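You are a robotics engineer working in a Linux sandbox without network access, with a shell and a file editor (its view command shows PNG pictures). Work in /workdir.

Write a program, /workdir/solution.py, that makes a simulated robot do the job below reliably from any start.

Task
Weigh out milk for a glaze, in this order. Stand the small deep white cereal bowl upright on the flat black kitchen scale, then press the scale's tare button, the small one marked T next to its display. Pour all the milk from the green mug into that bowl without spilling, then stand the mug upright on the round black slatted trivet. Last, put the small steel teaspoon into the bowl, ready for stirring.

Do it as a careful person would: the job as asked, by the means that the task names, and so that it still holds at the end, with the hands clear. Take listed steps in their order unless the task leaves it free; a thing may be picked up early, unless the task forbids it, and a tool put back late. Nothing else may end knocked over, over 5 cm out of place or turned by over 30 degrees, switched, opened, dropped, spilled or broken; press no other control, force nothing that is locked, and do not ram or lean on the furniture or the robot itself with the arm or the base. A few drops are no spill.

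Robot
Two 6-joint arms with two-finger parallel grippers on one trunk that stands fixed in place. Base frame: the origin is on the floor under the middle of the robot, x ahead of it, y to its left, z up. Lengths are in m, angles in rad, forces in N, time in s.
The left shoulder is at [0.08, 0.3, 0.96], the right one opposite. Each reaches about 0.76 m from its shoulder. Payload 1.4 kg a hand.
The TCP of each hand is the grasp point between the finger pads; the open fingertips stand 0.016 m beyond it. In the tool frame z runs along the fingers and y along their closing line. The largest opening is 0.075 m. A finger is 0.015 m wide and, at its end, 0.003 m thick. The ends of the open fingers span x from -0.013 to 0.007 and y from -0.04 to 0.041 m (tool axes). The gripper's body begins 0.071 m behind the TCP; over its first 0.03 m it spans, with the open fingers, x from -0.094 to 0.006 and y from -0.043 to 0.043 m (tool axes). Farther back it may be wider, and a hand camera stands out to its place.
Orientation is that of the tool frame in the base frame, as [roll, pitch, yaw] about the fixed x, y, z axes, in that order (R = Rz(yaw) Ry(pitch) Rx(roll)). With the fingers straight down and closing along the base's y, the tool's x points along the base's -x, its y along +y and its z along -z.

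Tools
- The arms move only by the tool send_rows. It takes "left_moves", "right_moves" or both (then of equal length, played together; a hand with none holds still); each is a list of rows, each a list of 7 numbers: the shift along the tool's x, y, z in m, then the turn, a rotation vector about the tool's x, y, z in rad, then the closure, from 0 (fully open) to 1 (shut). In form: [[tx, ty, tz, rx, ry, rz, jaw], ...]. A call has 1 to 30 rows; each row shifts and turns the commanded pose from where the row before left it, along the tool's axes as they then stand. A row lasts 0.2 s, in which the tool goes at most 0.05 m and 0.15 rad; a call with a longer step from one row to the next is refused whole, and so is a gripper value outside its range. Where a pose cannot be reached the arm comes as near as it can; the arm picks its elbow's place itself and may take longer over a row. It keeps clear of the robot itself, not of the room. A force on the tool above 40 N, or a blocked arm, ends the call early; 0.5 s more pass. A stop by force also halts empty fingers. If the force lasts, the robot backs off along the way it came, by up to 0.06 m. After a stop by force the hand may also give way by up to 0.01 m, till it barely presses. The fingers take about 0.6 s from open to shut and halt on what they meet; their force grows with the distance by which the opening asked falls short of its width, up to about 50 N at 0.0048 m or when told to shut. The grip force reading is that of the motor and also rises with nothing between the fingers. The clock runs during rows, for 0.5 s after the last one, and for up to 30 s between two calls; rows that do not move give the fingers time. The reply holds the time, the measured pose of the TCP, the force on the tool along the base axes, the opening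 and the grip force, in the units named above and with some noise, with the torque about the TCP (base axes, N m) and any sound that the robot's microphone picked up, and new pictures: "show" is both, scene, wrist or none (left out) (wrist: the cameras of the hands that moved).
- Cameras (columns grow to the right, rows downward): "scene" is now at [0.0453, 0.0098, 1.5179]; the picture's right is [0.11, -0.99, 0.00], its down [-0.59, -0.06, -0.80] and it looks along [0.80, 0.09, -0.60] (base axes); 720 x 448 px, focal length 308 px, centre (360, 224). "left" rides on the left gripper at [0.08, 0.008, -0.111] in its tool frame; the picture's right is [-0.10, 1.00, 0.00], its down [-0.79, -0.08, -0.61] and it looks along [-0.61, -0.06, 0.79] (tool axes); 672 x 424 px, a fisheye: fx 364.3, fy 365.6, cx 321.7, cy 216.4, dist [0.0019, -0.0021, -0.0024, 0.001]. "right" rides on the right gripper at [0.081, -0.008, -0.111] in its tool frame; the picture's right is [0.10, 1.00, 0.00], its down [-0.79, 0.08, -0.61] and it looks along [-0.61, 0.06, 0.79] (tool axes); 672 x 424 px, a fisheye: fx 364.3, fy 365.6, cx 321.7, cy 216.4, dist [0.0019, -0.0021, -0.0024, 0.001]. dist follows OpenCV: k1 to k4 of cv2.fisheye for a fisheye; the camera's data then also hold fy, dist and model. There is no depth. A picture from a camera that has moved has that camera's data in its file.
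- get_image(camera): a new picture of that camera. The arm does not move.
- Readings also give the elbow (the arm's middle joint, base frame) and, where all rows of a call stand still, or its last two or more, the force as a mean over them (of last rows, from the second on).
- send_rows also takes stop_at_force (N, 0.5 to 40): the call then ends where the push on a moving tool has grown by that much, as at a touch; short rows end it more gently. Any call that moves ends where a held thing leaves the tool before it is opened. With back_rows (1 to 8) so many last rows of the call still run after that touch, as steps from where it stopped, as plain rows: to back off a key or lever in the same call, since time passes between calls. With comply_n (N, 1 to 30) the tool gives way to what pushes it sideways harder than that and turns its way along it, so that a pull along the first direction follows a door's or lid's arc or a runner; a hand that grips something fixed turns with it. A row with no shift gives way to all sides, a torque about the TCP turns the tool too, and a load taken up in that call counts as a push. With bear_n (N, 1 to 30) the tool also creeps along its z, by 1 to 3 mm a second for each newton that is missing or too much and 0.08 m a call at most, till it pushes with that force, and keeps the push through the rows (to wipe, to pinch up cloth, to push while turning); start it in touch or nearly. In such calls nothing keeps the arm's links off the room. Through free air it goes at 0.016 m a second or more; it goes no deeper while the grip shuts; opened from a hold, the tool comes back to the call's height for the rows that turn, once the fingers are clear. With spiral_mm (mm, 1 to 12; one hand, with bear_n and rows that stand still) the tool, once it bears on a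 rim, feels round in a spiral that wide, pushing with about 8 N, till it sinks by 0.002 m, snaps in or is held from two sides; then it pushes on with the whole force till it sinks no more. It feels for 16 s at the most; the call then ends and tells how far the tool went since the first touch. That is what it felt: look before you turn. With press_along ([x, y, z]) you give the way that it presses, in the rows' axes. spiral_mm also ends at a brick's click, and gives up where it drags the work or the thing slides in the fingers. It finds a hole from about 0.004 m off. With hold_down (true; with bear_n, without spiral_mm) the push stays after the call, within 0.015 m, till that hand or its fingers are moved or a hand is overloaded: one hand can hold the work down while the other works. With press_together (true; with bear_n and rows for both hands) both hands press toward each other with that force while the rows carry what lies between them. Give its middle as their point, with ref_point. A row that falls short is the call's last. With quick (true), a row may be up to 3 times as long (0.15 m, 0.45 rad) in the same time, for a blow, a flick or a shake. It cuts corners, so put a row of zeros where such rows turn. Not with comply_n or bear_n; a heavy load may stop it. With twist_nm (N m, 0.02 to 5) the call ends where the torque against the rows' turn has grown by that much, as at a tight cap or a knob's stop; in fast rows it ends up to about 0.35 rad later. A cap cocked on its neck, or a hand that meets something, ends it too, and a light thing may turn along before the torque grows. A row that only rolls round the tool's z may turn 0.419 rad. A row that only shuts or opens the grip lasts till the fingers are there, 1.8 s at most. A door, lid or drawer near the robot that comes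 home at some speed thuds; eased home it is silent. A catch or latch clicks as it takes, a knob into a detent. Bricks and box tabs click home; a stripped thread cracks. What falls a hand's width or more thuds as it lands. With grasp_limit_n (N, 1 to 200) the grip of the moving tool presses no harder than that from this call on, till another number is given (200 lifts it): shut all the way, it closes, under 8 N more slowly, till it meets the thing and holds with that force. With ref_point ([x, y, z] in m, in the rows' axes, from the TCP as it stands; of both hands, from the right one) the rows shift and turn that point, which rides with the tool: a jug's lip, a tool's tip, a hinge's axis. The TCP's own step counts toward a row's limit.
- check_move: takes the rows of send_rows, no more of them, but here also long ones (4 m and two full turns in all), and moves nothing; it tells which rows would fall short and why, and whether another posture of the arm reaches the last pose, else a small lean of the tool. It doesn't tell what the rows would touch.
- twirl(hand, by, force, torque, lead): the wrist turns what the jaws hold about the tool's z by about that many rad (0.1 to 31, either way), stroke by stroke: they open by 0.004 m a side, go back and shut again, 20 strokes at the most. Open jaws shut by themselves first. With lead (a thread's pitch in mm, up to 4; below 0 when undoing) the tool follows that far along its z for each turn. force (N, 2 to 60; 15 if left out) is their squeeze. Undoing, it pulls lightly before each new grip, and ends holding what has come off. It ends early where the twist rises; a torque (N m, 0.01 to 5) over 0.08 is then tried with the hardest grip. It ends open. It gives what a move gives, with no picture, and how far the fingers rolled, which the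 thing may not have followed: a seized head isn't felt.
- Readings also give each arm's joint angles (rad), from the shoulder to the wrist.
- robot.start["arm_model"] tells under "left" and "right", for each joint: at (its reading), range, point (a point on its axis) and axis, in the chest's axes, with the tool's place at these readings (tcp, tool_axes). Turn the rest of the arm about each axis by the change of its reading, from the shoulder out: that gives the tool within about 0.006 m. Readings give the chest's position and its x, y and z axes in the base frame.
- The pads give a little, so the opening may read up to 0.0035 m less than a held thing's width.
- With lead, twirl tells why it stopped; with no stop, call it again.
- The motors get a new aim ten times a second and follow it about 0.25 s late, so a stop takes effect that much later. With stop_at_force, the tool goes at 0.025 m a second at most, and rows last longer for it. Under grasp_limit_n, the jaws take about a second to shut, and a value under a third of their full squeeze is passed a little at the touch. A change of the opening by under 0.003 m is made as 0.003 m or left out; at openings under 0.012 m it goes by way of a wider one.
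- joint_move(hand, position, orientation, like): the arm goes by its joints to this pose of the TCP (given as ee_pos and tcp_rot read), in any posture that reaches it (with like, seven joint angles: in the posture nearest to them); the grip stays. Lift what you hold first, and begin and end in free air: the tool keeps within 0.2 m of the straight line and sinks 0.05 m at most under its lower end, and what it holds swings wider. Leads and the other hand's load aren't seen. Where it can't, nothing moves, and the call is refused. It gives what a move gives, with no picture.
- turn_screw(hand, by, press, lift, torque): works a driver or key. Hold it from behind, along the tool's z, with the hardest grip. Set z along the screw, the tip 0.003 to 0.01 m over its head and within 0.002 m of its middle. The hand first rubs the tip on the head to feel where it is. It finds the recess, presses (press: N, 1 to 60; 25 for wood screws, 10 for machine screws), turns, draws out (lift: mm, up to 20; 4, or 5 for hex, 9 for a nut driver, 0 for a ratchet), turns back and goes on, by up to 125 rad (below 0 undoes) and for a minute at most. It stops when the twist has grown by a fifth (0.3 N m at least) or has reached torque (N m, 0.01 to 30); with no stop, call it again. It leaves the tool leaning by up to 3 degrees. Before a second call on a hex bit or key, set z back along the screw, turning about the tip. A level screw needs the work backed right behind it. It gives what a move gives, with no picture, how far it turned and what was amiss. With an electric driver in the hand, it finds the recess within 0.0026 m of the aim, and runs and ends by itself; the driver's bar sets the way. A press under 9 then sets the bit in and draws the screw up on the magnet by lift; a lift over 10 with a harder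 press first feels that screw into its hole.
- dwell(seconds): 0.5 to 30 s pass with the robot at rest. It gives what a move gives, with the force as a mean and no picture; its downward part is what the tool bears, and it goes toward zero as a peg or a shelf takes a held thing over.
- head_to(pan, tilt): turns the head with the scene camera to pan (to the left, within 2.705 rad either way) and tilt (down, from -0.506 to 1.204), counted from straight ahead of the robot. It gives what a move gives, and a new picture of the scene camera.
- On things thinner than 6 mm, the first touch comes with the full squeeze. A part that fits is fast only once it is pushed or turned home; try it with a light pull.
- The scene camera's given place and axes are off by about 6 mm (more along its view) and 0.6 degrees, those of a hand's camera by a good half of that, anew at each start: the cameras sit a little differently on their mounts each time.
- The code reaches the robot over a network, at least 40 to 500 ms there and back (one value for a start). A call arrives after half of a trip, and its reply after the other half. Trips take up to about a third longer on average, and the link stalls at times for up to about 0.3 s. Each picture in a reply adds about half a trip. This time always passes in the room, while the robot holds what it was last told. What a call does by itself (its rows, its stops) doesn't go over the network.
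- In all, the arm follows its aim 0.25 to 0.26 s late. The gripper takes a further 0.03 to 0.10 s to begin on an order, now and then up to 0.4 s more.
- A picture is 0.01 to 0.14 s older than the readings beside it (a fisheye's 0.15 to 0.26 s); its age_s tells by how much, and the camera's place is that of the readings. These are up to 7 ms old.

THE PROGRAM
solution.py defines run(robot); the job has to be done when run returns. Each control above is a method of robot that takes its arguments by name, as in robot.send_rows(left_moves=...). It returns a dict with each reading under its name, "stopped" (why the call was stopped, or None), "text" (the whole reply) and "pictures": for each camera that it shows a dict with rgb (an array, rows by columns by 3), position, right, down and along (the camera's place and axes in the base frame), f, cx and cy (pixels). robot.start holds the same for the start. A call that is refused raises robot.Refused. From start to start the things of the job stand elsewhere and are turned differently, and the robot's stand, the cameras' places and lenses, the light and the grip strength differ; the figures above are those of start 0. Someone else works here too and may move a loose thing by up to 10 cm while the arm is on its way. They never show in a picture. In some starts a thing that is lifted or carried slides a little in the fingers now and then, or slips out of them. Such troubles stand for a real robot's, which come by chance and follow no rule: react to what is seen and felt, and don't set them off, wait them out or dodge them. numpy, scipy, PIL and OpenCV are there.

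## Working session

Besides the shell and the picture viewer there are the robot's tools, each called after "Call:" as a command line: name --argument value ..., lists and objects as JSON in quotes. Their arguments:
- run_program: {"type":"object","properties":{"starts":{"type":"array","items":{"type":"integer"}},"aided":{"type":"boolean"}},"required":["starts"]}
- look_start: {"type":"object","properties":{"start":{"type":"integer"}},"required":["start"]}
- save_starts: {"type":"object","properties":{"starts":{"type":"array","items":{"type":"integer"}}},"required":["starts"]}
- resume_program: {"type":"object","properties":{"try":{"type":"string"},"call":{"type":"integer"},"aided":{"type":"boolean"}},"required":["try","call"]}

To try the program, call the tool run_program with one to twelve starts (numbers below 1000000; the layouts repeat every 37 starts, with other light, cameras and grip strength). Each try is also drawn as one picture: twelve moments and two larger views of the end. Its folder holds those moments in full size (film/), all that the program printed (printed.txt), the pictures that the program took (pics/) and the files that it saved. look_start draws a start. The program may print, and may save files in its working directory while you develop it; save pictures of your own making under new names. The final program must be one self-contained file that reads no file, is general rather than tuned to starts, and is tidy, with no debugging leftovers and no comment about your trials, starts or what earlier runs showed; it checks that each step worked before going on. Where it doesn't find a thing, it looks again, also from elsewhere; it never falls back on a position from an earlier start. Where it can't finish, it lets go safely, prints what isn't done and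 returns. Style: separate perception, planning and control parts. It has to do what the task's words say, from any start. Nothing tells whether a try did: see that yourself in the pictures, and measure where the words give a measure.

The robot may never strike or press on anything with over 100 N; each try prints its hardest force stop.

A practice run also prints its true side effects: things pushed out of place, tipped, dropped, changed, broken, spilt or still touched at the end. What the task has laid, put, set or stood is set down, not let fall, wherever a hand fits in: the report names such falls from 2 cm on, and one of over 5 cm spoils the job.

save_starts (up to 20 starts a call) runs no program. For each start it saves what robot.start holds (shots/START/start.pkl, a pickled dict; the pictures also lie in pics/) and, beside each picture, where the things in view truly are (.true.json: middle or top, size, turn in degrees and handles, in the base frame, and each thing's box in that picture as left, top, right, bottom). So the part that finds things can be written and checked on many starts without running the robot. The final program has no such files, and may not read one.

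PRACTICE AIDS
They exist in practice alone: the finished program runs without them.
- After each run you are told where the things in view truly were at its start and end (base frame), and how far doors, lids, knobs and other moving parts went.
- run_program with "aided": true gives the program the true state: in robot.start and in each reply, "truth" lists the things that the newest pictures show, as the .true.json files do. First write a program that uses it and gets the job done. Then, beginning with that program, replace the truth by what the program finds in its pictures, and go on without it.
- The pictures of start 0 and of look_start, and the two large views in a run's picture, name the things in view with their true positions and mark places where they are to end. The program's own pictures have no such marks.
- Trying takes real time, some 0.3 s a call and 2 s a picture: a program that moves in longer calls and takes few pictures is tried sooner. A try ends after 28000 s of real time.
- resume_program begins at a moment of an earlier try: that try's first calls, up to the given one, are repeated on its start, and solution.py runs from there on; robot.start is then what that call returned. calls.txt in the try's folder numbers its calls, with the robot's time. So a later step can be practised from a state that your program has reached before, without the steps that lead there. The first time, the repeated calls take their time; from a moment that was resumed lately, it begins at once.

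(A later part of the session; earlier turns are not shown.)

```bash
cd /workdir && cat src/d_plan.py
```

```text
# ======================================================================================
# Planning
# ======================================================================================

def hand_spheres(opening):
    """Spheres (x, y, z, radius in tool axes) that outline a hand."""
    finger = np.array([[-0.003, 0.002, 0.013, 0.004], [-0.001, 0.003, 0.0, 0.004], [-0.017, 0.003, 0.0, 0.004],
                       [-0.003, 0.007, -0.02, 0.007], [-0.028, 0.006, -0.02, 0.007],
                       [-0.008, 0.013, -0.052, 0.013], [-0.044, 0.012, -0.052, 0.013]]) + [0, opening / 2, 0, 0]
    body = [[x, y, -0.086, 0.015] for x in (-0.08, -0.044, -0.008) for y in (-0.035, 0.0, 0.035)]
    camera = [[0.088, -0.012, -0.12, 0.016], [0.088, 0.012, -0.12, 0.016], [0.05, 0, -0.117, 0.01]]
    wrist = [[-0.044, 0, z, 0.038] for z in (-0.13, -0.17, -0.2)]
    return np.vstack([finger, finger * [1, -1, 1, 1], body, camera, wrist])


def thing_spheres(name, pose, swell=0.0):
    """Spheres that outline a thing at a pose."""
    if name == "spoon":
        return np.column_stack([pose @ (SPOON * [1, 0, 1]), SPOON[:, 1] + swell])
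    rings = BOWL_WALL if name == "bowl" else [(MUG_R, z) for z in np.linspace(0, MUG_H, 9)]
    points = pose @ np.vstack([circle(radius, z, 16) for radius, z in rings])
    return np.column_stack([points, np.full(len(points), swell)])


def stood_off(pose, share=1.0):
    """The pose from which the fingers come in to a grasp, or that share of the way to it."""
    return pose.shifted(share * (0.012 * UP - 0.042 * pose.R[:, 2]))


class Planner:
    """Tells which poses one arm can take, how much room the hand has there, and how it gets there."""

    def __init__(self, side, belief):
        self.side, self.belief, self.kinematics = side, belief, belief.kinematics[side]

    def pose_at(self, q):
        read = self.kinematics.pose(q)
        return read.twisted(self.belief.hand_errors(self.side, q, read.R) @ self.belief.mean)

    def joints(self, pose):
        """The motor angles that truly put the hand at this pose, and the stretch that is left."""
        q, slack = self.kinematics.solve(pose)
        for _ in range(2 if slack > -0.04 else 0):
            error = self.belief.hand_errors(self.side, q, pose.R) @ self.belief.mean
            q, slack = self.kinematics.solve(pose.twisted(-error))
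        return q, slack

    def margin(self, pose):
        """About how far the pose lies inside the arm's range (m)."""
        q, slack = self.joints(pose)
        return min(slack, 0.15 * (self.kinematics.room(q) - 0.03))

    def pulled_in(self, pose, slack=0.005):
        """The pose, drawn level toward the shoulder as far as the arm's length asks."""
        for _ in range(4):
            missing = slack - self.joints(pose)[1]
            if missing < 1e-4:
                break
            pose = pose.shifted(-missing * heading(self.kinematics.bearing(pose @ self.kinematics.wrist)))
        return pose

    def clearance(self, pose, spheres, ignore=()):
        return float(np.min(self.belief.gaps(pose @ spheres[:, :3], ignore) - spheres[:, 3]))

    def route(self, start, goal, opening, level=False):
        """Poses by way of which the hand and its load get to the goal clear of everything: along
        straight lines where the load has to stay level, else by the joints."""
        spheres, load = hand_spheres(opening), self.belief.carried(self.side)
        if load:
            spheres = np.vstack([spheres, thing_spheres(load, self.belief.in_hand(load))])
        wanted, climb = (0.022, 0.2) if level else (0.03, 0.1)
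        ends = [(pose.p, self.clearance(pose, spheres) - 0.003) for pose in (start, goal)]

        def spare(a, b):
            qa, qb = self.joints(a)[0], self.joints(b)[0]
            poses = [a.toward(b, s) if level else self.pose_at(qa + s * (qb - qa)) for s in np.linspace(0, 1, 14)[1:]]
            return min(self.clearance(pose, spheres) - min(wanted, *(gap + climb * norm(pose.p - p) for p, gap in ends))
                       for pose in poses)

        best = (-np.inf, None)
        lifts = (0.0, 0.02, 0.045, 0.07, 0.11) if level else (0.0, 0.04, 0.08, 0.13)
        for first, last in sorted(product(lifts, lifts), key=sum):
            stops = [self.pulled_in(pose.shifted(lift * UP)) for pose, lift in ((start, first), (goal, last)) if lift]
            stops.append(self.pulled_in(goal))
            best = max(best, (min(map(spare, [start] + stops, stops)), stops), key=lambda route: route[0])
            if best[0] >= 0:
                break
        return best[1]

    def parking(self):
        sign = self.kinematics.sign
        return tool_at(self.kinematics.base + [0.24, 0.1 * sign, 0.1], 0.3 * sign, rad(62))

    def viewpoint(self, target, pitch, swing=0.0, roll=0.0):
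        """A free pose near the one asked for, from which the hand's camera looks at the target."""
        bearing = self.kinematics.bearing(target)
        for share, distance, lower in product((1.0, 0.6, 0.0), np.arange(0.14, 0.3, 0.02), rad([0, 8, 16])):
            pose = tool_at(target, bearing + share * swing, pitch - lower, roll, point=(0, 0, distance))
            if self.margin(pose) > 0.015 and self.clearance(pose, hand_spheres(FULL_OPENING)) > 0.04:
                return pose
        raise Setback("there is no free place to look from")


def first_fitting(candidates, margin_of, wanted, what):
    """The first candidate with the margin that is wanted, else the one with the widest margin."""
    best = (0.0, None)
    for candidate in candidates:
        best = max(best, (margin_of(candidate), candidate), key=lambda pair: pair[0])
        if best[0] >= wanted:
            break
    if best[1] is None:
        raise Setback(f"there is no way to {what}")
    return best[1]


def plan_set_down(plan, name, spot):
    """The hand's pose at which the held thing stands on a spot. If the thing has slid so far that
    the hand then has no room, it is left leaning on its foot's edge, from where it rights itself."""
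    now, in_hand = plan.belief.thing(name), plan.belief.in_hand(name)
    kept = now.yaw + plan.kinematics.bearing(spot) - plan.kinematics.bearing(now.p)

    def hand_for(yaw, lean):
        pose = upright(spot, yaw) @ in_hand.inverse()
        across = heading(azimuth(pose.R[:, 2]) + np.pi / 2)
        return pose.turned(lean * across, spot).shifted(FOOT_R[name] * np.sin(lean) * UP)

    def margin_of(pose):
        return min(plan.margin(pose) + 0.01, plan.clearance(pose, hand_spheres(0.045))) - 0.004

    for lean in rad([0, 5, 10, 15, 20, 25, 30]):
        poses = [hand_for(kept + aside, lean) for aside in rad(sorted(range(-90, 91, 6), key=abs))]
        if any(margin_of(pose) > 0 for pose in poses):
            break
    return first_fitting(poses, margin_of, 0.014, f"set the {name} down")


# ---- the bowl and the scale

BOWL_OPENING = 0.036
FINGERTIP = np.array([0.0, 0.0, 0.0175])


def bowl_spot(belief):
    """The middle of the scale's plate, or a little nearer to the arms where that is far for them."""
    spot, shift = belief.thing("scale") @ [0, 0.008, SCALE_H], np.zeros(3)
    for side, easy_reach in (("right", 0.74), ("left", 0.68)):
        arm = belief.kinematics[side]
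        shift -= max(arm.distance(spot + shift) - easy_reach, 0) * heading(arm.bearing(spot))
    return spot + shift * 0.03 / max(norm(shift), 0.03)


def rim_pinch(around, lean, flare=rad(18), depth=0.027, wall=0.004):
    """The pose, in the bowl's frame, that pinches its wall at an angle round it, leaning along the rim."""
    out = heading(around)
    down, along = -np.sin(flare) * out - np.cos(flare) * UP, np.sign(lean) * np.cross(UP, out)
    cos, sin = np.cos(lean), abs(np.sin(lean))
    x, z = sin * down - cos * along, cos * down + sin * along
    R = np.column_stack([x, np.cross(z, x), z])
    chord = depth * sin / cos + 0.015 * cos
    radius = (BOWL_R + np.sqrt((BOWL_R - wall) ** 2 - (chord / 2) ** 2)) / 2
    corner = BOWL_H * UP + radius * out + depth * down + (depth * sin / cos - chord / 2) * along
    return Pose(corner - R @ [0.003, 0, 0.017], R)


def plan_bowl_grasp(plan, spot):
    """The most upright pinch, in the bowl's frame, with which the arm also reaches the spot."""
    bowl = plan.belief.thing("bowl")
    bearing = plan.kinematics.bearing(bowl.p)
    placed_at = upright(spot, bowl.yaw + plan.kinematics.bearing(spot) - bearing)
    choices = product((10, 20, 30, 37, 44, 50, 56, 62), (0, 20, 35, 50, 65, 80), (1, -1))
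    grasps = (rim_pinch(bearing - bowl.yaw + np.pi + sign * rad(aside), sign * rad(lean)) for lean, aside, sign in choices)

    def margin_of(grasp):
        poses = bowl @ grasp, placed_at @ grasp, placed_at.shifted(0.02 * UP) @ grasp
        room = min(plan.clearance(pose, hand_spheres(BOWL_OPENING), ["bowl"]) for pose in poses[:2])
        return min(room - 0.005, *map(plan.margin, poses))

    return first_fitting(grasps, margin_of, 0.008, "carry the bowl to the scale")


def plan_press(plans):
    """The side of the arm that is to press the tare button, and the pose, in the scale's frame, at
    which its shut fingers just touch it."""
    scale = plans[0].belief.thing("scale")
    button = scale @ BUTTON
    choices = product((54, 50, 46), plans, (0, 15, -15, 30, -30), (-80, 80))
    presses = ((plan, tool_at(button, plan.kinematics.bearing(button) + rad(swing), rad(pitch), rad(roll), FINGERTIP))
               for pitch, plan, swing, roll in choices)

    def margin_of(press):
        plan, pose = press
        room = plan.clearance(pose, hand_spheres(0.0), ["scale", "table"])
        return min(room, plan.margin(pose.shifted(0.015 * UP)) + 0.005)

    plan, pose = first_fitting(presses, margin_of, 0.016, "reach the tare button")
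    return plan.side, scale.inverse() @ pose


# ---- the mug

MUG_OPENING = 0.045
HANDLE_PITCHES = rad([30, 27, 24, 35, 21])
# Pinches of the wall, from the firmest to the one that reaches farthest: pitch, and how far the tips pass the axis.
PINCHES = [(rad(28), 0.005), (rad(22), 0.005), (rad(17), 0.005), (rad(15), 0.0), (rad(13), -0.005),
           (rad(13), -0.009), (rad(13), -0.013)]


def handle_grasp(pitch, skew=0.0):
    """The pose, in the mug's frame, that takes it by the handle."""
    return tool_at(np.array([0.064, 0, 0.09 - 0.046 * pitch]), np.pi + skew, pitch)


def wall_pinch(bearing, side, pitch, ahead):
    """The pose, in the mug's frame, that pinches its wall just under the rim, on its left (1) or right (-1)."""
    corner = (MUG_H - 0.004 - 0.015 * pitch) * UP + turn(UP * bearing) @ [ahead, side * (MUG_R - 0.004), 0]
    return tool_at(corner, bearing, pitch, point=(0.003, 0, 0.017))


def room_at_mug(plan, pose):
    """The room that the hand has to take a pose at the mug, and to come in to it."""
    room = plan.margin(pose) + 0.003
    for stage in (pose, stood_off(pose)) if room > 0 else ():
        room = min(room, plan.clearance(stage, hand_spheres(MUG_OPENING), ["mug", "handle"]))
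    return room


def plan_handle_grasp(plan, mug, pitches, skews=(0,)):
    """A grasp by the handle for the mug at this pose, or None."""
    if np.cos(mug.yaw - plan.kinematics.bearing(mug.p)) > -0.2:
        return None
    grasps = (handle_grasp(pitch, rad(skew)) for skew, pitch in product(skews, pitches))
    return next((grasp for grasp in grasps if room_at_mug(plan, mug @ grasp) > 0.009), None)


def mug_places(plan):
    """Free places near the mug that lie amid the other things, and so on the table."""
    belief, mug = plan.belief, plan.belief.thing("mug")
    feet = [belief.thing(name) @ circle(radius, 0, 12) for name, radius in
            (("scale", SCALE_W / 2), ("trivet", TRIVET_R), ("mug", MUG_R), ("spoon", 0.015)) if name in belief.resting()]
    hull = cv2.convexHull(np.vstack(feet)[:, :2].astype(np.float32))
    out = heading(plan.kinematics.bearing(mug.p))
    places = [mug.p - back * out + aside * np.cross(UP, out)
              for back, aside in product(np.arange(0, 0.16, 0.025), np.arange(-0.075, 0.08, 0.025))]

    def free(place):
        way = mug.p + np.linspace(0, 1, 9)[:, None] * (place - mug.p) + 0.012 * UP
        gaps = plan.belief.gaps(way, ["mug", "handle", "table"]) - MUG_R
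        inside = cv2.pointPolygonTest(hull, place[:2].tolist(), True)
        return gaps.min() >= min(gaps[0] - 0.001, 0.012) and gaps[-1] > 0.012 and inside > MUG_R

    return [mug.p] + [place for place in places if norm(place - mug.p) > 0.001 and free(place)]


def plan_mug_turn(plan, pitches):
    """The next pinch (in the mug's frame) and the pose to slide the mug to with it, on the shortest
    way to a mug whose handle can be taken. Angles are counted in steps from the handle."""
    mug, step, steps = plan.belief.thing("mug"), rad(10), np.arange(36)
    handle = np.column_stack([MUG_HANDLE[1:-1], np.full(len(MUG_HANDLE) - 2, 0.007)])

    def clears_handle(k, side):
        return np.abs(wrap(k * step + side * np.pi / 2)) > rad(55)

    def room(place, k, side, pinch):
        return room_at_mug(plan, upright(place, mug.yaw) @ wall_pinch(k * step, side, *pinch))

    def facing(place):
        return steps[np.cos(mug.yaw + steps * step - plan.kinematics.bearing(place)) > 0.2]

    def handle_is_free(pose):
        return plan.clearance(pose, handle, ["mug", "handle", "table"]) > 0.004

    def effort_left(place):
        """For each turn of the mug, the number of pinches that it would still need at this place."""
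        poses = [upright(place, mug.yaw + k * step) for k in steps]
        fits = np.array([plan_handle_grasp(plan, pose, pitches) is not None for pose in poses])
        effort = np.where(fits, 0.15 * sum(~np.roll(fits, shift) for shift in (-2, -1, 1, 2)), np.inf)
        ways = {side: [k for k in facing(place) if room(place, k, side, PINCHES[1]) > 0.013] for side in (1, -1)}
        for _, side in product(range(4 if all(map(handle_is_free, poses)) else 0), ways):
            for a, b in product(ways[side], repeat=2):
                effort = np.minimum(effort, np.where(clears_handle(a - steps, side), 1, np.inf) + np.roll(effort, a - b))
        return effort

    def slides_freely(pinch, goal, least):
        poses = (mug.toward(goal, share) for share in np.linspace(1, 0, 9)[:-1])
        return all(room_at_mug(plan, pose @ pinch) > least and handle_is_free(pose) for pose in poses)

    picks = [(wall_pinch(a * step, side, *pinch), rank, min(room(mug.p, a, side, pinch), 0.012))
             for a, side, (rank, pinch) in product(facing(mug.p), (1, -1), enumerate(PINCHES)) if clears_handle(a, side)]
    least = min(0.008, max(spare for _, _, spare in picks) - 0.001)
    options = []
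    for place in mug_places(plan):
        effort, way = effort_left(place), norm(place - mug.p)
        for (pinch, rank, spare), k in product(picks, range(-14, 15)):
            if spare > max(least, -0.005) and np.isfinite(effort[k]) and (k or way):
                cost = effort[k] + 1.5 * way + 0.01 * abs(k) + 0.15 * rank - 50 * spare
                options.append((cost, pinch, spare, upright(place, mug.yaw + k * step)))
    for _, pinch, spare, goal in sorted(options, key=lambda option: option[0]):
        if slides_freely(pinch, goal, spare - 0.002):
            return pinch, goal
    raise Setback("there is no way to turn the mug's handle toward the hand")


class Pour:
    """A way to tip the mug to the left over the bowl. The lip moves in over the rim as the mug
    tips, and stays as low as the room between mug and bowl allows."""

    TOP = rad(116)
    TILTS, BACK = rad([0, 20, 40, 70, 116]), [0.105, 0.07, 0.045, 0.035, 0.015]
    HEIGHTS = np.arange(0.02, 0.13, 0.004)

    def __init__(self, plan, in_hand):
        self.plan, self.in_hand = plan, in_hand
        self.margin, self.short, self.lip, self.ways = -np.inf, 0.0, 0.0, (0.0, 0.0)
        for short in (0.0, 0.01, 0.02, 0.03):
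            for lip in rad([-90, -80, -100, -70, -110, -60]):
                margins, ways = zip(*(self.best_way(tilt, short, lip) for tilt in (rad(45), self.TOP)))
                if min(margins) > self.margin + 0.001:
                    self.margin, self.short, self.lip, self.ways = min(margins), short, lip, ways
            if self.margin > 0.008:
                break

    def best_way(self, tilt, short, lip):
        """The margin of reach at one tilt, and the direction of pouring that gives it."""
        return max((min(self.plan.margin(self.pose_for(tilt, short, lip, way)), 0.015) - 0.002 * abs(way - np.pi / 2), way)
                   for way in rad(np.arange(45, 136, 15)))

    def pose_for(self, tilt, short, lip, way):
        bowl = self.plan.belief.thing("bowl")
        bearing = self.plan.kinematics.bearing(bowl.p)
        toward = heading(bearing + way)
        R = turn(np.cross(UP, toward) * tilt) @ turn(UP * (bearing + way - lip))
        at = bowl.p + BOWL_H * UP - np.interp(tilt, self.TILTS, self.BACK) * toward - short * heading(bearing)
        pose = Pose(at - R @ (MUG_R * heading(lip) + MUG_H * UP), R) @ self.in_hand.inverse()
        spheres = np.vstack([hand_spheres(0.014), thing_spheres("mug", self.in_hand, 0.006)])
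        points = pose @ spheres[:, :3] + self.HEIGHTS[:, None, None] * UP
        room = np.min(self.plan.belief.gaps(points, ["mug", "handle", "spoon"]) - spheres[:, 3], axis=1)
        return pose.shifted(np.interp(0.012, np.maximum.accumulate(room), self.HEIGHTS) * UP)

    def pose(self, tilt):
        """The hand's pose at a tilt, for the mug as it now sits in the fingers."""
        self.in_hand = self.plan.belief.in_hand("mug")
        return self.pose_for(tilt, self.short, self.lip, np.interp(tilt, [rad(45), self.TOP], self.ways))


def pouring_pitches(plan):
    """The pitches of the grasp by the handle with which the arm reaches over the bowl best."""
    margins = np.array([Pour(plan, handle_grasp(pitch).inverse()).margin for pitch in HANDLE_PITCHES])
    if margins.max() < -0.005:
        raise Setback("the bowl is out of reach for pouring")
    return HANDLE_PITCHES[margins >= min(0.005, margins.max() - 0.003)]


# ---- the spoon

SPOON_OPENING = 0.032
SPOON_RELEASE = 0.02
SPOON_HELD_AT = -0.018


def plan_spoon_grasp(plan):
    """The pose, in the spoon's frame, that has the shut fingertips on the table under its arched handle."""
    spoon = plan.belief.thing("spoon")
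    choices = sorted(product((20, 12, 28), range(-32, 33, 4), range(-24, 25, 4)),
                     key=lambda c: abs(c[0] - 20) + abs(c[1]) + 0.7 * abs(c[2]))
    turns = (turn(UP * rad(skew)) @ turn([rad(aside), 0, 0]) @ turn([0, -rad(lean), 0]) @ np.diag([1, -1, -1])
             for lean, aside, skew in choices)
    grasps = (Pose([SPOON_HELD_AT, 0, 0.009] - R @ [-0.002, 0, 0.006], R) for R in turns)

    def margin_of(grasp):
        room = plan.clearance(spoon @ grasp, hand_spheres(SPOON_OPENING), ["spoon", "table"])
        return min(room, plan.margin(spoon @ grasp), plan.margin((spoon @ grasp).shifted(0.02 * UP)) + 0.003)

    return first_fitting(grasps, margin_of, 0.006, "take the spoon")


def plan_spoon_rest(plan):
    """The hand's pose, in the bowl's frame, at which the held spoon lies as flat in the bowl as the fingers allow."""
    bowl, in_hand = plan.belief.thing("bowl"), plan.belief.in_hand("spoon")
    bearing, shaft = plan.kinematics.bearing(bowl.p), spread(SPOON * [1, 0, 1], 40, closed=False)
    wall = bowl @ np.vstack([circle(radius - 0.002, z, 72) for radius, z in [*spread(BOWL_WALL[2:], 6, False), BOWL_WALL[-1]]])
    hand, options = hand_spheres(SPOON_RELEASE), []
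    for swing, pitch, roll in product(range(-45, 46, 15), range(0, 56, 6), range(-105, 106, 5)):
        pose = tool_at(bowl.p + 0.013 * UP, bearing + rad(swing), rad(pitch), rad(roll), in_hand @ shaft[-1])
        along = (pose @ in_hand).R[:, 0]
        slope = np.arcsin(-along[2])
        for past in (0.02, 0.01, 0.0, -0.01) if rad(32) < slope < rad(60) else ():
            options.append((slope - 4 * past + 0.1 * abs(rad(swing)), pose.shifted(past * unit(along * [1, 1, 0]))))

    def off_wall(points):
        return np.linalg.norm(points[:, None] - wall, axis=-1).min(1) - 0.002

    def margin_of(pose):
        room = min(plan.margin(pose), plan.margin(pose.shifted(0.05 * UP)) + 0.01)
        for stage in (pose, pose.shifted(-0.015 * pose.R[:, 2])) if room > 0 else ():
            room = min(room, np.min(off_wall(stage @ hand[:, :3]) - hand[:, 3]), plan.clearance(stage, hand, ["bowl"]))
        return min(room, off_wall(pose @ in_hand @ shaft).min() + 0.003) if room > 0 else room

    poses = (pose for _, pose in sorted(options, key=lambda option: option[0]))
    return bowl.inverse() @ first_fitting(poses, margin_of, 0.008, "lay the spoon into the bowl")
```

```bash
cd /workdir && cat src/e_ctl.py
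```

```text
# ======================================================================================
# Control
# ======================================================================================

class Link:
    """The robot, with its newest readings and the sounds heard so far."""

    def __init__(self, robot):
        self.robot, self.reply, self.sounds = robot, robot.start, []
        self.halted = False

    def call(self, tool, **arguments):
        try:
            reply = getattr(self.robot, tool)(**arguments)
        except self.robot.Refused as refusal:
            self.halted = True
            raise Setback(f"{tool} was refused: {refusal}") from refusal
        self.sounds.append(reply.get("heard") or "")
        self.reply = {**self.reply, **reply}
        if reply.get("stopped"):
            self.halted = True
            raise Setback(f"{tool} was stopped: {reply['stopped']}")


class Arm:
    """Moves one hand through true poses. The joints are soft and stick, so the command leads the
    aim by the friction, by the sag under a load, and by whatever else the readings show."""

    FRICTION = rad([0.15, 0.8, 0.65, 0.5, 0.33, 0.33])
    SOFTNESS = 1 / np.array([80, 80, 80, 10, 10, 10])
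    BENDING = np.array([0, -0.5, 1, -0.5, 0, 0])
    LEAST_BEND = 0.24
    ROW_TIME = 0.2

    def __init__(self, side, link, belief):
        self.side, self.link, self.belief = side, link, belief
        self.plan = Planner(side, belief)
        self.kinematics = self.plan.kinematics
        self.closure, self.opened = 0.0, FULL_OPENING
        self.weight, self.weight_at = 0.0, np.zeros(3)
        self.catch_up()

    def catch_up(self):
        """Start from the readings, as after a stop: the command is then where the joints would be without load."""
        self.aim = self.kinematics.solve(read_pose(self.link.reply, self.side))[0]
        self.weight = max(self.weight, 0.0)
        self.command = self.kinematics.pose(self.aim - self.weight * self.sag(self.aim))
        self.lead, self.bias = np.zeros(6), np.zeros(6)
        self.parked = False

    def anchor(self):
        """Give the present command outright, so that rows again start from a known one."""
        self.link.call("joint_move", hand=self.side, position=self.command.p.tolist(),
                       orientation=Rotation.from_matrix(self.command.R).as_euler("xyz").tolist())

    @property
    def opening(self):
        return self.link.reply[self.side + "_opening"]

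    @property
    def pose(self):
        """Where the hand truly is."""
        return self.belief.hand(self.side)

    @property
    def aimed(self):
        """Where the hand is meant to be."""
        return self.plan.pose_at(self.aim)

    def sag(self, q):
        """How far the joints give for each newton that the hand carries."""
        lever = self.kinematics.pose(q).R @ self.weight_at
        return self.SOFTNESS * (self.kinematics.jacobian(q).T @ np.r_[np.cross(lever, -UP), -UP])

    def weigh(self):
        """The load on the hand, reckoned from how far the joints hang from their aim. How the elbow
        is bent is left out, since that hardly moves the hand when the arm is stretched."""
        patterns = np.column_stack([self.sag(self.aim), self.BENDING]) / self.FRICTION[:, None]
        hang = (read_joints(self.link.reply, self.side) - self.aim - self.bias) / self.FRICTION
        return float(np.clip(self.weight + np.linalg.lstsq(patterns, hang, rcond=None)[0][0], 2.2, 5.5))

    def rows_through(self, path, weight=None, rows_each=1):
        """Rows along a path of joint angles, over which the load made up for changes to `weight`."""
        rows = []
        weights = np.linspace(self.weight, self.weight if weight is None else weight, len(path) + 1)[1:]
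        for q, self.weight in zip(path, weights):
            self.lead = np.clip(self.lead + 3 * (q - self.aim), -self.FRICTION, self.FRICTION)
            self.bias *= np.exp(-norm(q - self.aim) / 0.5)
            self.aim = q
            motors = q + self.lead + self.bias - self.weight * self.sag(q)
            motors += max(self.kinematics.straight + self.LEAST_BEND - motors[2], 0) * self.BENDING
            motors = np.clip(motors, *(self.kinematics.limits + [0.01, -0.01]).T)
            origin, goal = self.command, self.kinematics.pose(motors)
            twist = origin.twist_to(goal)
            count = rows_each + int(max(norm(twist[:3]) / 0.145, norm(twist[3:]) / 0.048))
            for k in range(1, count + 1):
                target = origin.toward(goal, k / count)
                step = self.command.inverse() @ target
                rows.append([*step.p.tolist(), *turn_of(step.R).tolist(), self.closure])
                self.command = target
        return rows

    def send(self, rows, **options):
        for first in range(0, len(rows), 30):
            self.link.call("send_rows", **{self.side + "_moves": rows[first:first + 30]}, **options)

    def follow(self, pose_at, speed, turn_rate, in_joints=False, weight=None):
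        """Follow a path, given as a function of the share done, with a gentle start and end."""
        as_pose = self.kinematics.pose if in_joints else (lambda pose: pose)
        probes = [as_pose(pose_at(share)) for share in np.linspace(0, 1, 9)]
        twists = np.array([a.twist_to(b) for a, b in zip(probes, probes[1:])])
        seconds = max(np.linalg.norm(twists[:, 3:], axis=1).sum() / speed,
                      np.linalg.norm(twists[:, :3], axis=1).sum() / turn_rate,
                      0.0 if weight is None else abs(weight - self.weight) / 2.5)
        count = int(np.ceil(seconds / self.ROW_TIME)) + 1
        pace = np.minimum(np.minimum(np.arange(count) + 0.7, np.arange(count)[::-1] + 0.7), 3.0)
        path = [pose_at(share) for share in np.cumsum(pace) / pace.sum()]
        if not in_joints:
            path = [self.plan.joints(self.plan.pulled_in(pose))[0] for pose in path]
        self.parked = False
        self.send(self.rows_through(path, weight))

    def line(self, goal, speed=0.07, turn_rate=0.4, weight=None):
        origin = self.aimed
        self.follow(lambda share: origin.toward(goal, share), speed, turn_rate, weight=weight)

    def travel(self, goal, speed=0.17):
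        """Go to a pose by the joints, round whatever stands in the way."""
        for stop in self.plan.route(self.aimed, goal, self.opening):
            origin, target = self.aim, self.plan.joints(stop)[0]
            self.follow(lambda share: origin + share * (target - origin), speed, 3.3 * speed, in_joints=True)

    def carry(self, goal):
        """Go to a pose along straight lines, which keep the load level."""
        for stop in self.plan.route(self.aimed, goal, self.opening, level=True):
            self.line(stop)

    def settle(self, goal, tolerance=0.002):
        """Creep until the readings put the hand at the goal; each try may miss it by a little more."""
        goal = self.plan.pulled_in(goal)
        for allowed in tolerance * np.array([1.0, 1.3, 2.0, 2.5]):
            twist = self.pose.twist_to(goal)
            if norm(twist[3:]) < allowed and norm(twist[:3]) < 12 * allowed:
                break
            target = self.plan.joints(goal)[0]
            J = self.kinematics.jacobian(target) * np.array([0.15] * 3 + [1.0] * 3)[:, None]
            error = np.linalg.solve(J.T @ J + 0.015 ** 2 * np.eye(6), J.T @ np.r_[0.15 * twist[:3], twist[3:]])
            reverse = (error * self.lead < 0) & (np.abs(error) > 0.003)
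            self.bias += np.clip(error - (target - self.aim), -0.03, 0.03)
            self.lead = np.where(reverse, -0.4 * self.lead, self.lead)
            self.send(self.rows_through([target], rows_each=3))

    def bear(self, weight, at=None):
        """Where the hand is, take up a load that acts at a point; below 0 the hand presses down."""
        if at is not None:
            self.weight_at = self.aimed.inverse() @ at
        self.line(self.aimed, weight=weight)

    def grip(self, opening, force=200):
        self.closure = float(np.clip(1 - opening / FULL_OPENING, 0, 1))
        self.send([[0.0] * 6 + [self.closure]] * 2, grasp_limit_n=force)

    def open(self, opening):
        """Set the opening that the fingers come with, and go back to when they let go."""
        self.opened = opening
        self.grip(opening)

    def park(self):
        if not self.parked:
            self.travel(self.plan.parking())
            self.anchor()
            self.parked = True
```

```bash
cd /workdir && cat src/f_job.py
```

```text
# ======================================================================================
# The job
# ======================================================================================

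class Job:
    """The steps of the job. Each starts from what is seen and held, so it can be begun afresh."""

    TRIES = 8
    WORKPLACE = (0.42, 0.92, -0.55, 0.65)
    HEAD_POSES = ((0.05, 0.78), (0.35, 0.66), (-0.25, 0.66))
    HELD_BETWEEN = {"bowl": (0.003, 0.018), "mug": (0.007, 0.02), "spoon": (0.0006, 0.016)}
    LONGEST_SLIDE = 0.024
    ZERO_WIDTH = 0.535

    def __init__(self, robot):
        self.link = Link(robot)
        self.belief = Belief(self.link)
        self.left, self.right = self.arms = [Arm(side, self.link, self.belief) for side in SIDES]
        self.taken_from = {}

    # ---- looking

    def snap(self, source):
        self.link.call("get_image", camera=source)
        return self.belief.take(source)

    def outlooks(self):
        """Pictures of the table from one place after another."""
        for pan, tilt in self.HEAD_POSES:
            self.link.call("head_to", pan=pan, tilt=tilt)
            yield self.belief.take("scene")
        self.link.call("head_to", pan=self.HEAD_POSES[0][0], tilt=self.HEAD_POSES[0][1])
        for arm in self.arms:
            if not self.belief.carried(arm.side):
                arm.travel(tool_at(arm.kinematics.base + [0.36, -0.13 * arm.kinematics.sign, 0.17], 0.0, rad(70)))
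                yield self.snap(arm.side)
                arm.park()

    def survey(self, *needed):
        """Look over the table until the things that are needed have been seen. Whatever has been
        moved is searched for near its last place first."""
        belief, seen = self.belief, set(self.belief.carrier)
        for picture in self.outlooks():
            supports = belief.update(picture)
            for name in (*OUTLINED, "spoon"):
                if name in seen or (supports.get(name) or 0) >= belief.SUPPORTED:
                    seen.add(name)
                elif name in needed or supports.get(name) is not None:
                    near = [region_round(belief.thing(name).p, 0.14)] if belief.knows(name) else []
                    if any(belief.locate(picture, name, region) for region in near + [self.WORKPLACE]):
                        seen.add(name)
            if seen.issuperset(needed):
                return
        raise Setback("cannot find the " + " and the ".join(sorted(set(needed) - seen)))

    def look(self, arm, *needed, fingers=False):
        """Correct the belief by a picture from the hand, and by one from the head if it holds something.
        A thing that is needed and has been moved is searched for; if it has gone far, plans are void."""
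        belief, load = self.belief, self.belief.carried(arm.side)
        if load:
            self.check_hold(arm)
            belief.loosen(load)
        pictures = [self.snap(arm.side)]
        if fingers:
            belief.fit_fingers(pictures[0])
        supports = [belief.update(pictures[0])]
        if load and needed:
            pictures.append(self.snap("scene"))
            supports.append(belief.update(pictures[1]))
        for name in needed:
            shown, place = [support[name] for support in supports if support[name] is not None], belief.thing(name).p
            if shown and max(shown) < belief.SUPPORTED:
                found = any(belief.locate(picture, name, region_round(place, 0.12)) for picture in pictures)
                if not found or norm(belief.thing(name).p - place) > 0.025:
                    raise Setback(f"the {name} is not where it was")
        return pictures[0]

    def view(self, arm, name, pitch, swing=0, roll=0, point=(0, 0, 0)):
        """Look at a point of a thing from close by (angles in degrees)."""
        arm.travel(arm.plan.viewpoint(self.belief.thing(name) @ point, rad(pitch), rad(swing), rad(roll)))
        return self.look(arm, name, fingers=True)

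    def scale_shows_zero(self, arm):
        """Read the display with a free hand's camera, and take that hand away again."""
        for pitch, swing, roll in ((68, 0, 0), (50, -15, 60), (50, 15, -60)):
            width = display_width(self.belief, self.view(arm, "scale", pitch, swing, roll, DISPLAY_AT))
            if width is not None:
                arm.park()
                return width < self.ZERO_WIDTH
        raise Setback("cannot read the scale's display")

    def spoon_lies_in_bowl(self):
        arm = self.left
        shows = any(steel_in_bowl(self.belief, self.view(arm, "bowl", *outlook, point=(0, 0, 0.05))) > 0.008
                    for outlook in ((50, -20, 70), (50, 20, -70)))
        arm.park()
        return shows

    def find_handle(self, arm):
        """Look at the mug from several sides until it is plain where its handle points."""
        votes = 0
        for count, outlook in enumerate(((45, 30, -75), (45, -30, 75), (55, 0, 0), (35, 50, -75), (35, -50, 75))):
            votes = votes + handle_votes(self.belief, self.view(arm, "mug", *outlook, point=(0, 0, 0.04)))
            if count and handle_yaw(votes) is not None:
                return self.belief.turn_to("mug", handle_yaw(votes))
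        raise Setback("cannot see the mug's handle")

    def stands_on(self, name, base, within):
        offset = self.belief.thing(name).p - self.belief.thing(base).p
        return name not in self.belief.carrier and norm(offset[:2]) < within and offset[2] > 0.01

    # ---- handling

    def holds(self, arm):
        load = self.belief.carried(arm.side)
        return load is not None and self.HELD_BETWEEN[load][0] < arm.opening < self.HELD_BETWEEN[load][1]

    def holds_well(self, arm):
        return self.holds(arm) and self.belief.slide(self.belief.carried(arm.side)) < self.LONGEST_SLIDE

    def check_hold(self, arm):
        if not self.holds(arm):
            raise Setback(f"the {self.belief.carried(arm.side)} is not in the fingers")

    def reach_for(self, arm, name, grasp, opening):
        """Bring the open fingers round a thing, by a grasp that is given in the thing's frame."""
        def goal(share):
            return stood_off(self.belief.thing(name) @ grasp, share)

        arm.open(opening)
        arm.travel(goal(1.0))
        arm.settle(goal(1.0), 0.005)
        self.look(arm, name)
        arm.line(goal(0.22), speed=0.04)
        arm.settle(goal(0.22))
        self.look(arm, name)
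        arm.line(goal(0.0), speed=0.015)
        arm.settle(goal(0.0), 0.0015)

    def lift(self, arm, name, weight):
        """Shut the fingers on a thing and raise it a little."""
        self.taken_from[name] = pose = self.belief.thing(name)
        arm.grip(0.0)
        self.belief.put(name, pose, arm.side)
        self.check_hold(arm)
        arm.bear(weight, at=pose.p + 0.04 * UP)
        arm.line(arm.aimed.shifted(0.03 * UP), speed=0.03)
        for _ in range(2 if weight else 0):
            arm.bear(arm.weigh())
        self.check_hold(arm)

    def set_down(self, arm, name, spot, *base):
        """Stand the held thing on a spot, which is given as a function of the belief."""
        self.look(arm, *base)
        arm.carry(plan_set_down(arm.plan, name, spot()).shifted(0.02 * UP))
        self.look(arm, *base)
        goal = plan_set_down(arm.plan, name, spot())
        arm.line(goal.shifted(0.008 * UP), speed=0.03)
        arm.line(goal.shifted(-0.003 * UP), speed=0.015)
        self.let_go(arm)
        self.withdraw(arm)

    def put_back(self, arm):
        load = self.belief.carried(arm.side)
        self.set_down(arm, load, lambda: self.taken_from[load].p)

    def let_go(self, arm):
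        """Hand the load over to what lies under it, and open the fingers."""
        load = self.belief.carried(arm.side)
        if load:
            pose = self.belief.thing(load)
            self.belief.put(load, upright(np.r_[pose.p[:2], self.belief.height_under(pose.p)], pose.yaw))
        if arm.weight:
            arm.bear(0.0)
        arm.grip(arm.opened)

    def withdraw(self, arm):
        arm.line(stood_off(arm.aimed), speed=0.03)
        arm.park()
        arm.open(FULL_OPENING)

    def turn_mug(self, arm, pitches):
        """Pinch the mug's wall and turn it on the table, with most of its weight taken off."""
        pinch, goal = plan_mug_turn(arm.plan, pitches)
        self.reach_for(arm, "mug", pinch, MUG_OPENING)
        mug, hand = self.belief.thing("mug"), arm.aimed
        for opening in (0.03, 0.02, 0.0):
            arm.grip(opening, force=35)
        if arm.opening > 0.002:
            arm.bear(2.3, at=mug.p + 0.04 * UP)
            arm.follow(lambda share: mug.toward(goal, share) @ mug.inverse() @ hand, 0.035, 0.28)
        self.belief.put("mug", goal if arm.opening > 0.002 else mug)
        self.let_go(arm)
        arm.line(stood_off(arm.aimed), speed=0.03)

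    def take_mug(self, pitches):
        """Take the mug by its handle, after turning it as often as that asks."""
        arm = self.right
        for _ in range(7):
            self.find_handle(arm)
            mug = self.belief.thing("mug")
            grasp = plan_handle_grasp(arm.plan, mug, pitches, skews=sorted(range(-32, 33, 8), key=abs))
            if grasp:
                self.reach_for(arm, "mug", grasp, MUG_OPENING)
                for opening in (0.033, 0.027, 0.021, 0.015):
                    arm.grip(opening)
                if self.belief.locate(self.snap(arm.side), "mug", region_round(mug.p, 0.05)):
                    self.belief.turn_to("mug", azimuth(arm.pose.p - self.belief.thing("mug").p))
                return self.lift(arm, "mug", 3.5)
            self.turn_mug(arm, pitches)
        raise Setback("the mug's handle does not come round")

    # ---- the steps

    def stand_bowl(self):
        arm = self.left
        if not self.holds(arm):
            self.survey(*OUTLINED, "spoon")
            if self.stands_on("bowl", "scale", 0.045):
                return
            self.view(arm, "scale", 60)
            self.view(arm, "bowl", 65, -15, -50)
            self.reach_for(arm, "bowl", plan_bowl_grasp(arm.plan, bowl_spot(self.belief)), BOWL_OPENING)
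            self.lift(arm, "bowl", 3.0)
        self.set_down(arm, "bowl", lambda: bowl_spot(self.belief), "scale")
        self.survey("bowl", "scale")
        if not self.stands_on("bowl", "scale", 0.045):
            raise Setback("the bowl does not stand on the scale")

    def press_tare(self):
        side, press = plan_press([arm.plan for arm in self.arms])
        arm = self.arms[SIDES.index(side)]

        def above(height):
            return (self.belief.thing("scale") @ press).shifted(height * UP)

        self.view(arm, "scale", 55, 0, -60, DISPLAY_AT)
        arm.open(0.0)
        arm.travel(stood_off(above(0.01), 0.7))
        self.look(arm, "scale")
        arm.line(above(0.012), speed=0.03)
        arm.settle(above(0.012))
        self.look(arm, "scale")
        arm.settle(above(0.01))
        self.link.sounds.clear()
        arm.line(above(-0.003), speed=0.02)
        for force in (1.5, 3.0, 4.5):
            if not any("click" in sound for sound in self.link.sounds):
                arm.bear(-force, at=arm.aimed @ FINGERTIP)
        arm.line(stood_off(above(0.003)), speed=0.03, weight=0.0)
        if not self.scale_shows_zero(arm):
            raise Setback("the scale does not show zero")
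        arm.open(FULL_OPENING)

    def pour_milk(self):
        arm = self.right
        if self.holds(arm) and not self.holds_well(arm):
            self.put_back(arm)
        if not self.holds(arm):
            self.survey("bowl", "mug")
            self.take_mug(pouring_pitches(arm.plan))

        def check_grasp(*needed):
            self.look(arm, *needed)
            if not self.holds_well(arm):
                raise Setback("the mug has slid too far in the fingers")

        check_grasp("bowl")
        pour = Pour(arm.plan, self.belief.in_hand("mug"))
        arm.carry(pour.pose(0.0))
        check_grasp("bowl")
        for tilt in rad([20, 40]):
            arm.line(pour.pose(tilt), speed=0.04, turn_rate=0.25, weight=arm.weigh())
            check_grasp("bowl")
        for tilt in np.linspace(rad(40), Pour.TOP, 10)[1:]:
            arm.line(pour.pose(tilt), speed=0.04, turn_rate=0.12, weight=arm.weigh())
            self.look(arm)
        for tilt in (Pour.TOP - rad(8), Pour.TOP) * 2:
            self.link.call("dwell", seconds=1.0)
            arm.line(pour.pose(tilt), turn_rate=0.7)
        self.link.call("dwell", seconds=2.0)
        self.look(arm)
        emptied = self.belief.thing("mug").tilt > rad(105)
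        for tilt in rad([90, 65, 40, 20, 0]):
            arm.line(pour.pose(tilt), speed=0.06)
        arm.carry(plan_set_down(arm.plan, "mug", self.taken_from["mug"].p).shifted(0.025 * UP))
        if self.scale_shows_zero(self.left) or not emptied:
            raise Setback("the milk has not all gone into the bowl")

    def stand_mug(self):
        arm = self.right
        if not self.holds(arm):
            self.survey("mug", "trivet")
            if self.stands_on("mug", "trivet", 0.04):
                return
            self.take_mug(HANDLE_PITCHES)
        self.set_down(arm, "mug", lambda: self.belief.thing("trivet") @ (TRIVET_H * UP), "trivet")
        self.survey("mug", "trivet")
        if not self.stands_on("mug", "trivet", 0.04):
            raise Setback("the mug does not stand on the trivet")

    def take_spoon(self):
        arm = self.left
        self.survey("spoon", "bowl")
        grasp, spoon = plan_spoon_grasp(arm.plan), self.belief.thing("spoon")
        arm.travel(spoon @ grasp.shifted([0.04, 0, 0.045]))
        if not self.belief.locate(self.look(arm, fingers=True), "spoon", region_round(spoon.p, 0.075)):
            raise Setback("the spoon is not where it was")
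        goal = self.belief.thing("spoon") @ plan_spoon_grasp(arm.plan)

        def on_table(opening, height=0.0):
            return goal.shifted((abs(goal.R[2, 1]) * opening / 2 + height) * UP)

        arm.open(SPOON_OPENING)
        arm.line(on_table(SPOON_OPENING, 0.014), speed=0.05)
        arm.settle(on_table(SPOON_OPENING, 0.014))
        arm.line(on_table(SPOON_OPENING, -0.003), speed=0.02)
        arm.bear(-2.0, at=goal.p)
        for opening in (0.022, 0.014):
            arm.grip(opening)
            arm.line(on_table(opening - 0.006, -0.003), speed=0.02)
        self.lift(arm, "spoon", 0.0)

    def lay_spoon(self):
        arm = self.left
        if not self.holds(arm):
            if "spoon" in self.taken_from and self.spoon_lies_in_bowl():
                return
            self.take_spoon()
        rest = plan_spoon_rest(arm.plan)

        def above(height):
            return (self.belief.thing("bowl") @ rest).shifted(height * UP)

        arm.travel(above(0.075), speed=0.1)
        self.look(arm, "bowl")
        arm.line(above(0.028), speed=0.04)
        arm.settle(above(0.028), 0.003)
        self.look(arm, "bowl")
        arm.line(above(0.0), speed=0.02)
        arm.open(SPOON_RELEASE)
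        self.belief.forget("spoon")
        arm.line(arm.aimed.shifted(-0.04 * arm.aimed.R[:, 2]), speed=0.02)
        if not self.spoon_lies_in_bowl():
            raise Setback("the spoon does not lie in the bowl")

    # ---- going through with it

    def recover(self):
        """Raise full hands a little, take empty ones out of the way, and see how things now stand."""
        halted, self.link.halted = self.link.halted, False
        for arm in self.arms if halted else ():
            arm.catch_up()
        for arm in self.arms:
            if self.holds(arm) and halted:
                arm.line(arm.aimed.shifted(0.025 * UP), speed=0.03)
                arm.anchor()
            elif not self.holds(arm) and not arm.parked:
                self.let_go(arm)
                self.withdraw(arm)
        self.survey()

    def attempt(self, step):
        """Try a step until it has worked; returns whether it has."""
        for count in range(self.TRIES):
            try:
                if count:
                    self.recover()
                step()
                return True
            except Setback as setback:
                print(f"Setback: {setback}.")
        return False

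    def put_all_back(self):
        for arm in filter(self.holds, self.arms):
            self.put_back(arm)

    def put_all_down(self):
        """Lower whatever is still held onto what lies under it, and take the hands away."""
        for arm in filter(self.holds, self.arms):
            load = self.belief.carried(arm.side)
            gap = self.belief.gaps(thing_spheres(load, self.belief.thing(load))[:, :3]).min()
            arm.line(arm.aimed.shifted(-max(gap, 0.0) * UP), speed=0.02)
            self.let_go(arm)
        self.recover()

    def begin(self):
        for arm in self.arms:
            arm.park()

    def do(self):
        steps = [("move the arms out of view", self.begin),
                 ("stand the bowl on the scale", self.stand_bowl),
                 ("press tare", self.press_tare),
                 ("pour the milk into the bowl", self.pour_milk),
                 ("stand the mug on the trivet", self.stand_mug),
                 ("put the teaspoon into the bowl", self.lay_spoon)]
        while steps and self.attempt(steps[0][1]):
            steps.pop(0)
        if steps:
            self.attempt(self.recover)
            self.attempt(self.put_all_back)
            self.attempt(self.put_all_down)
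            print("Not done: " + "; ".join(name for name, _ in steps) + ".")


def run(robot):
    Job(robot).do()
```

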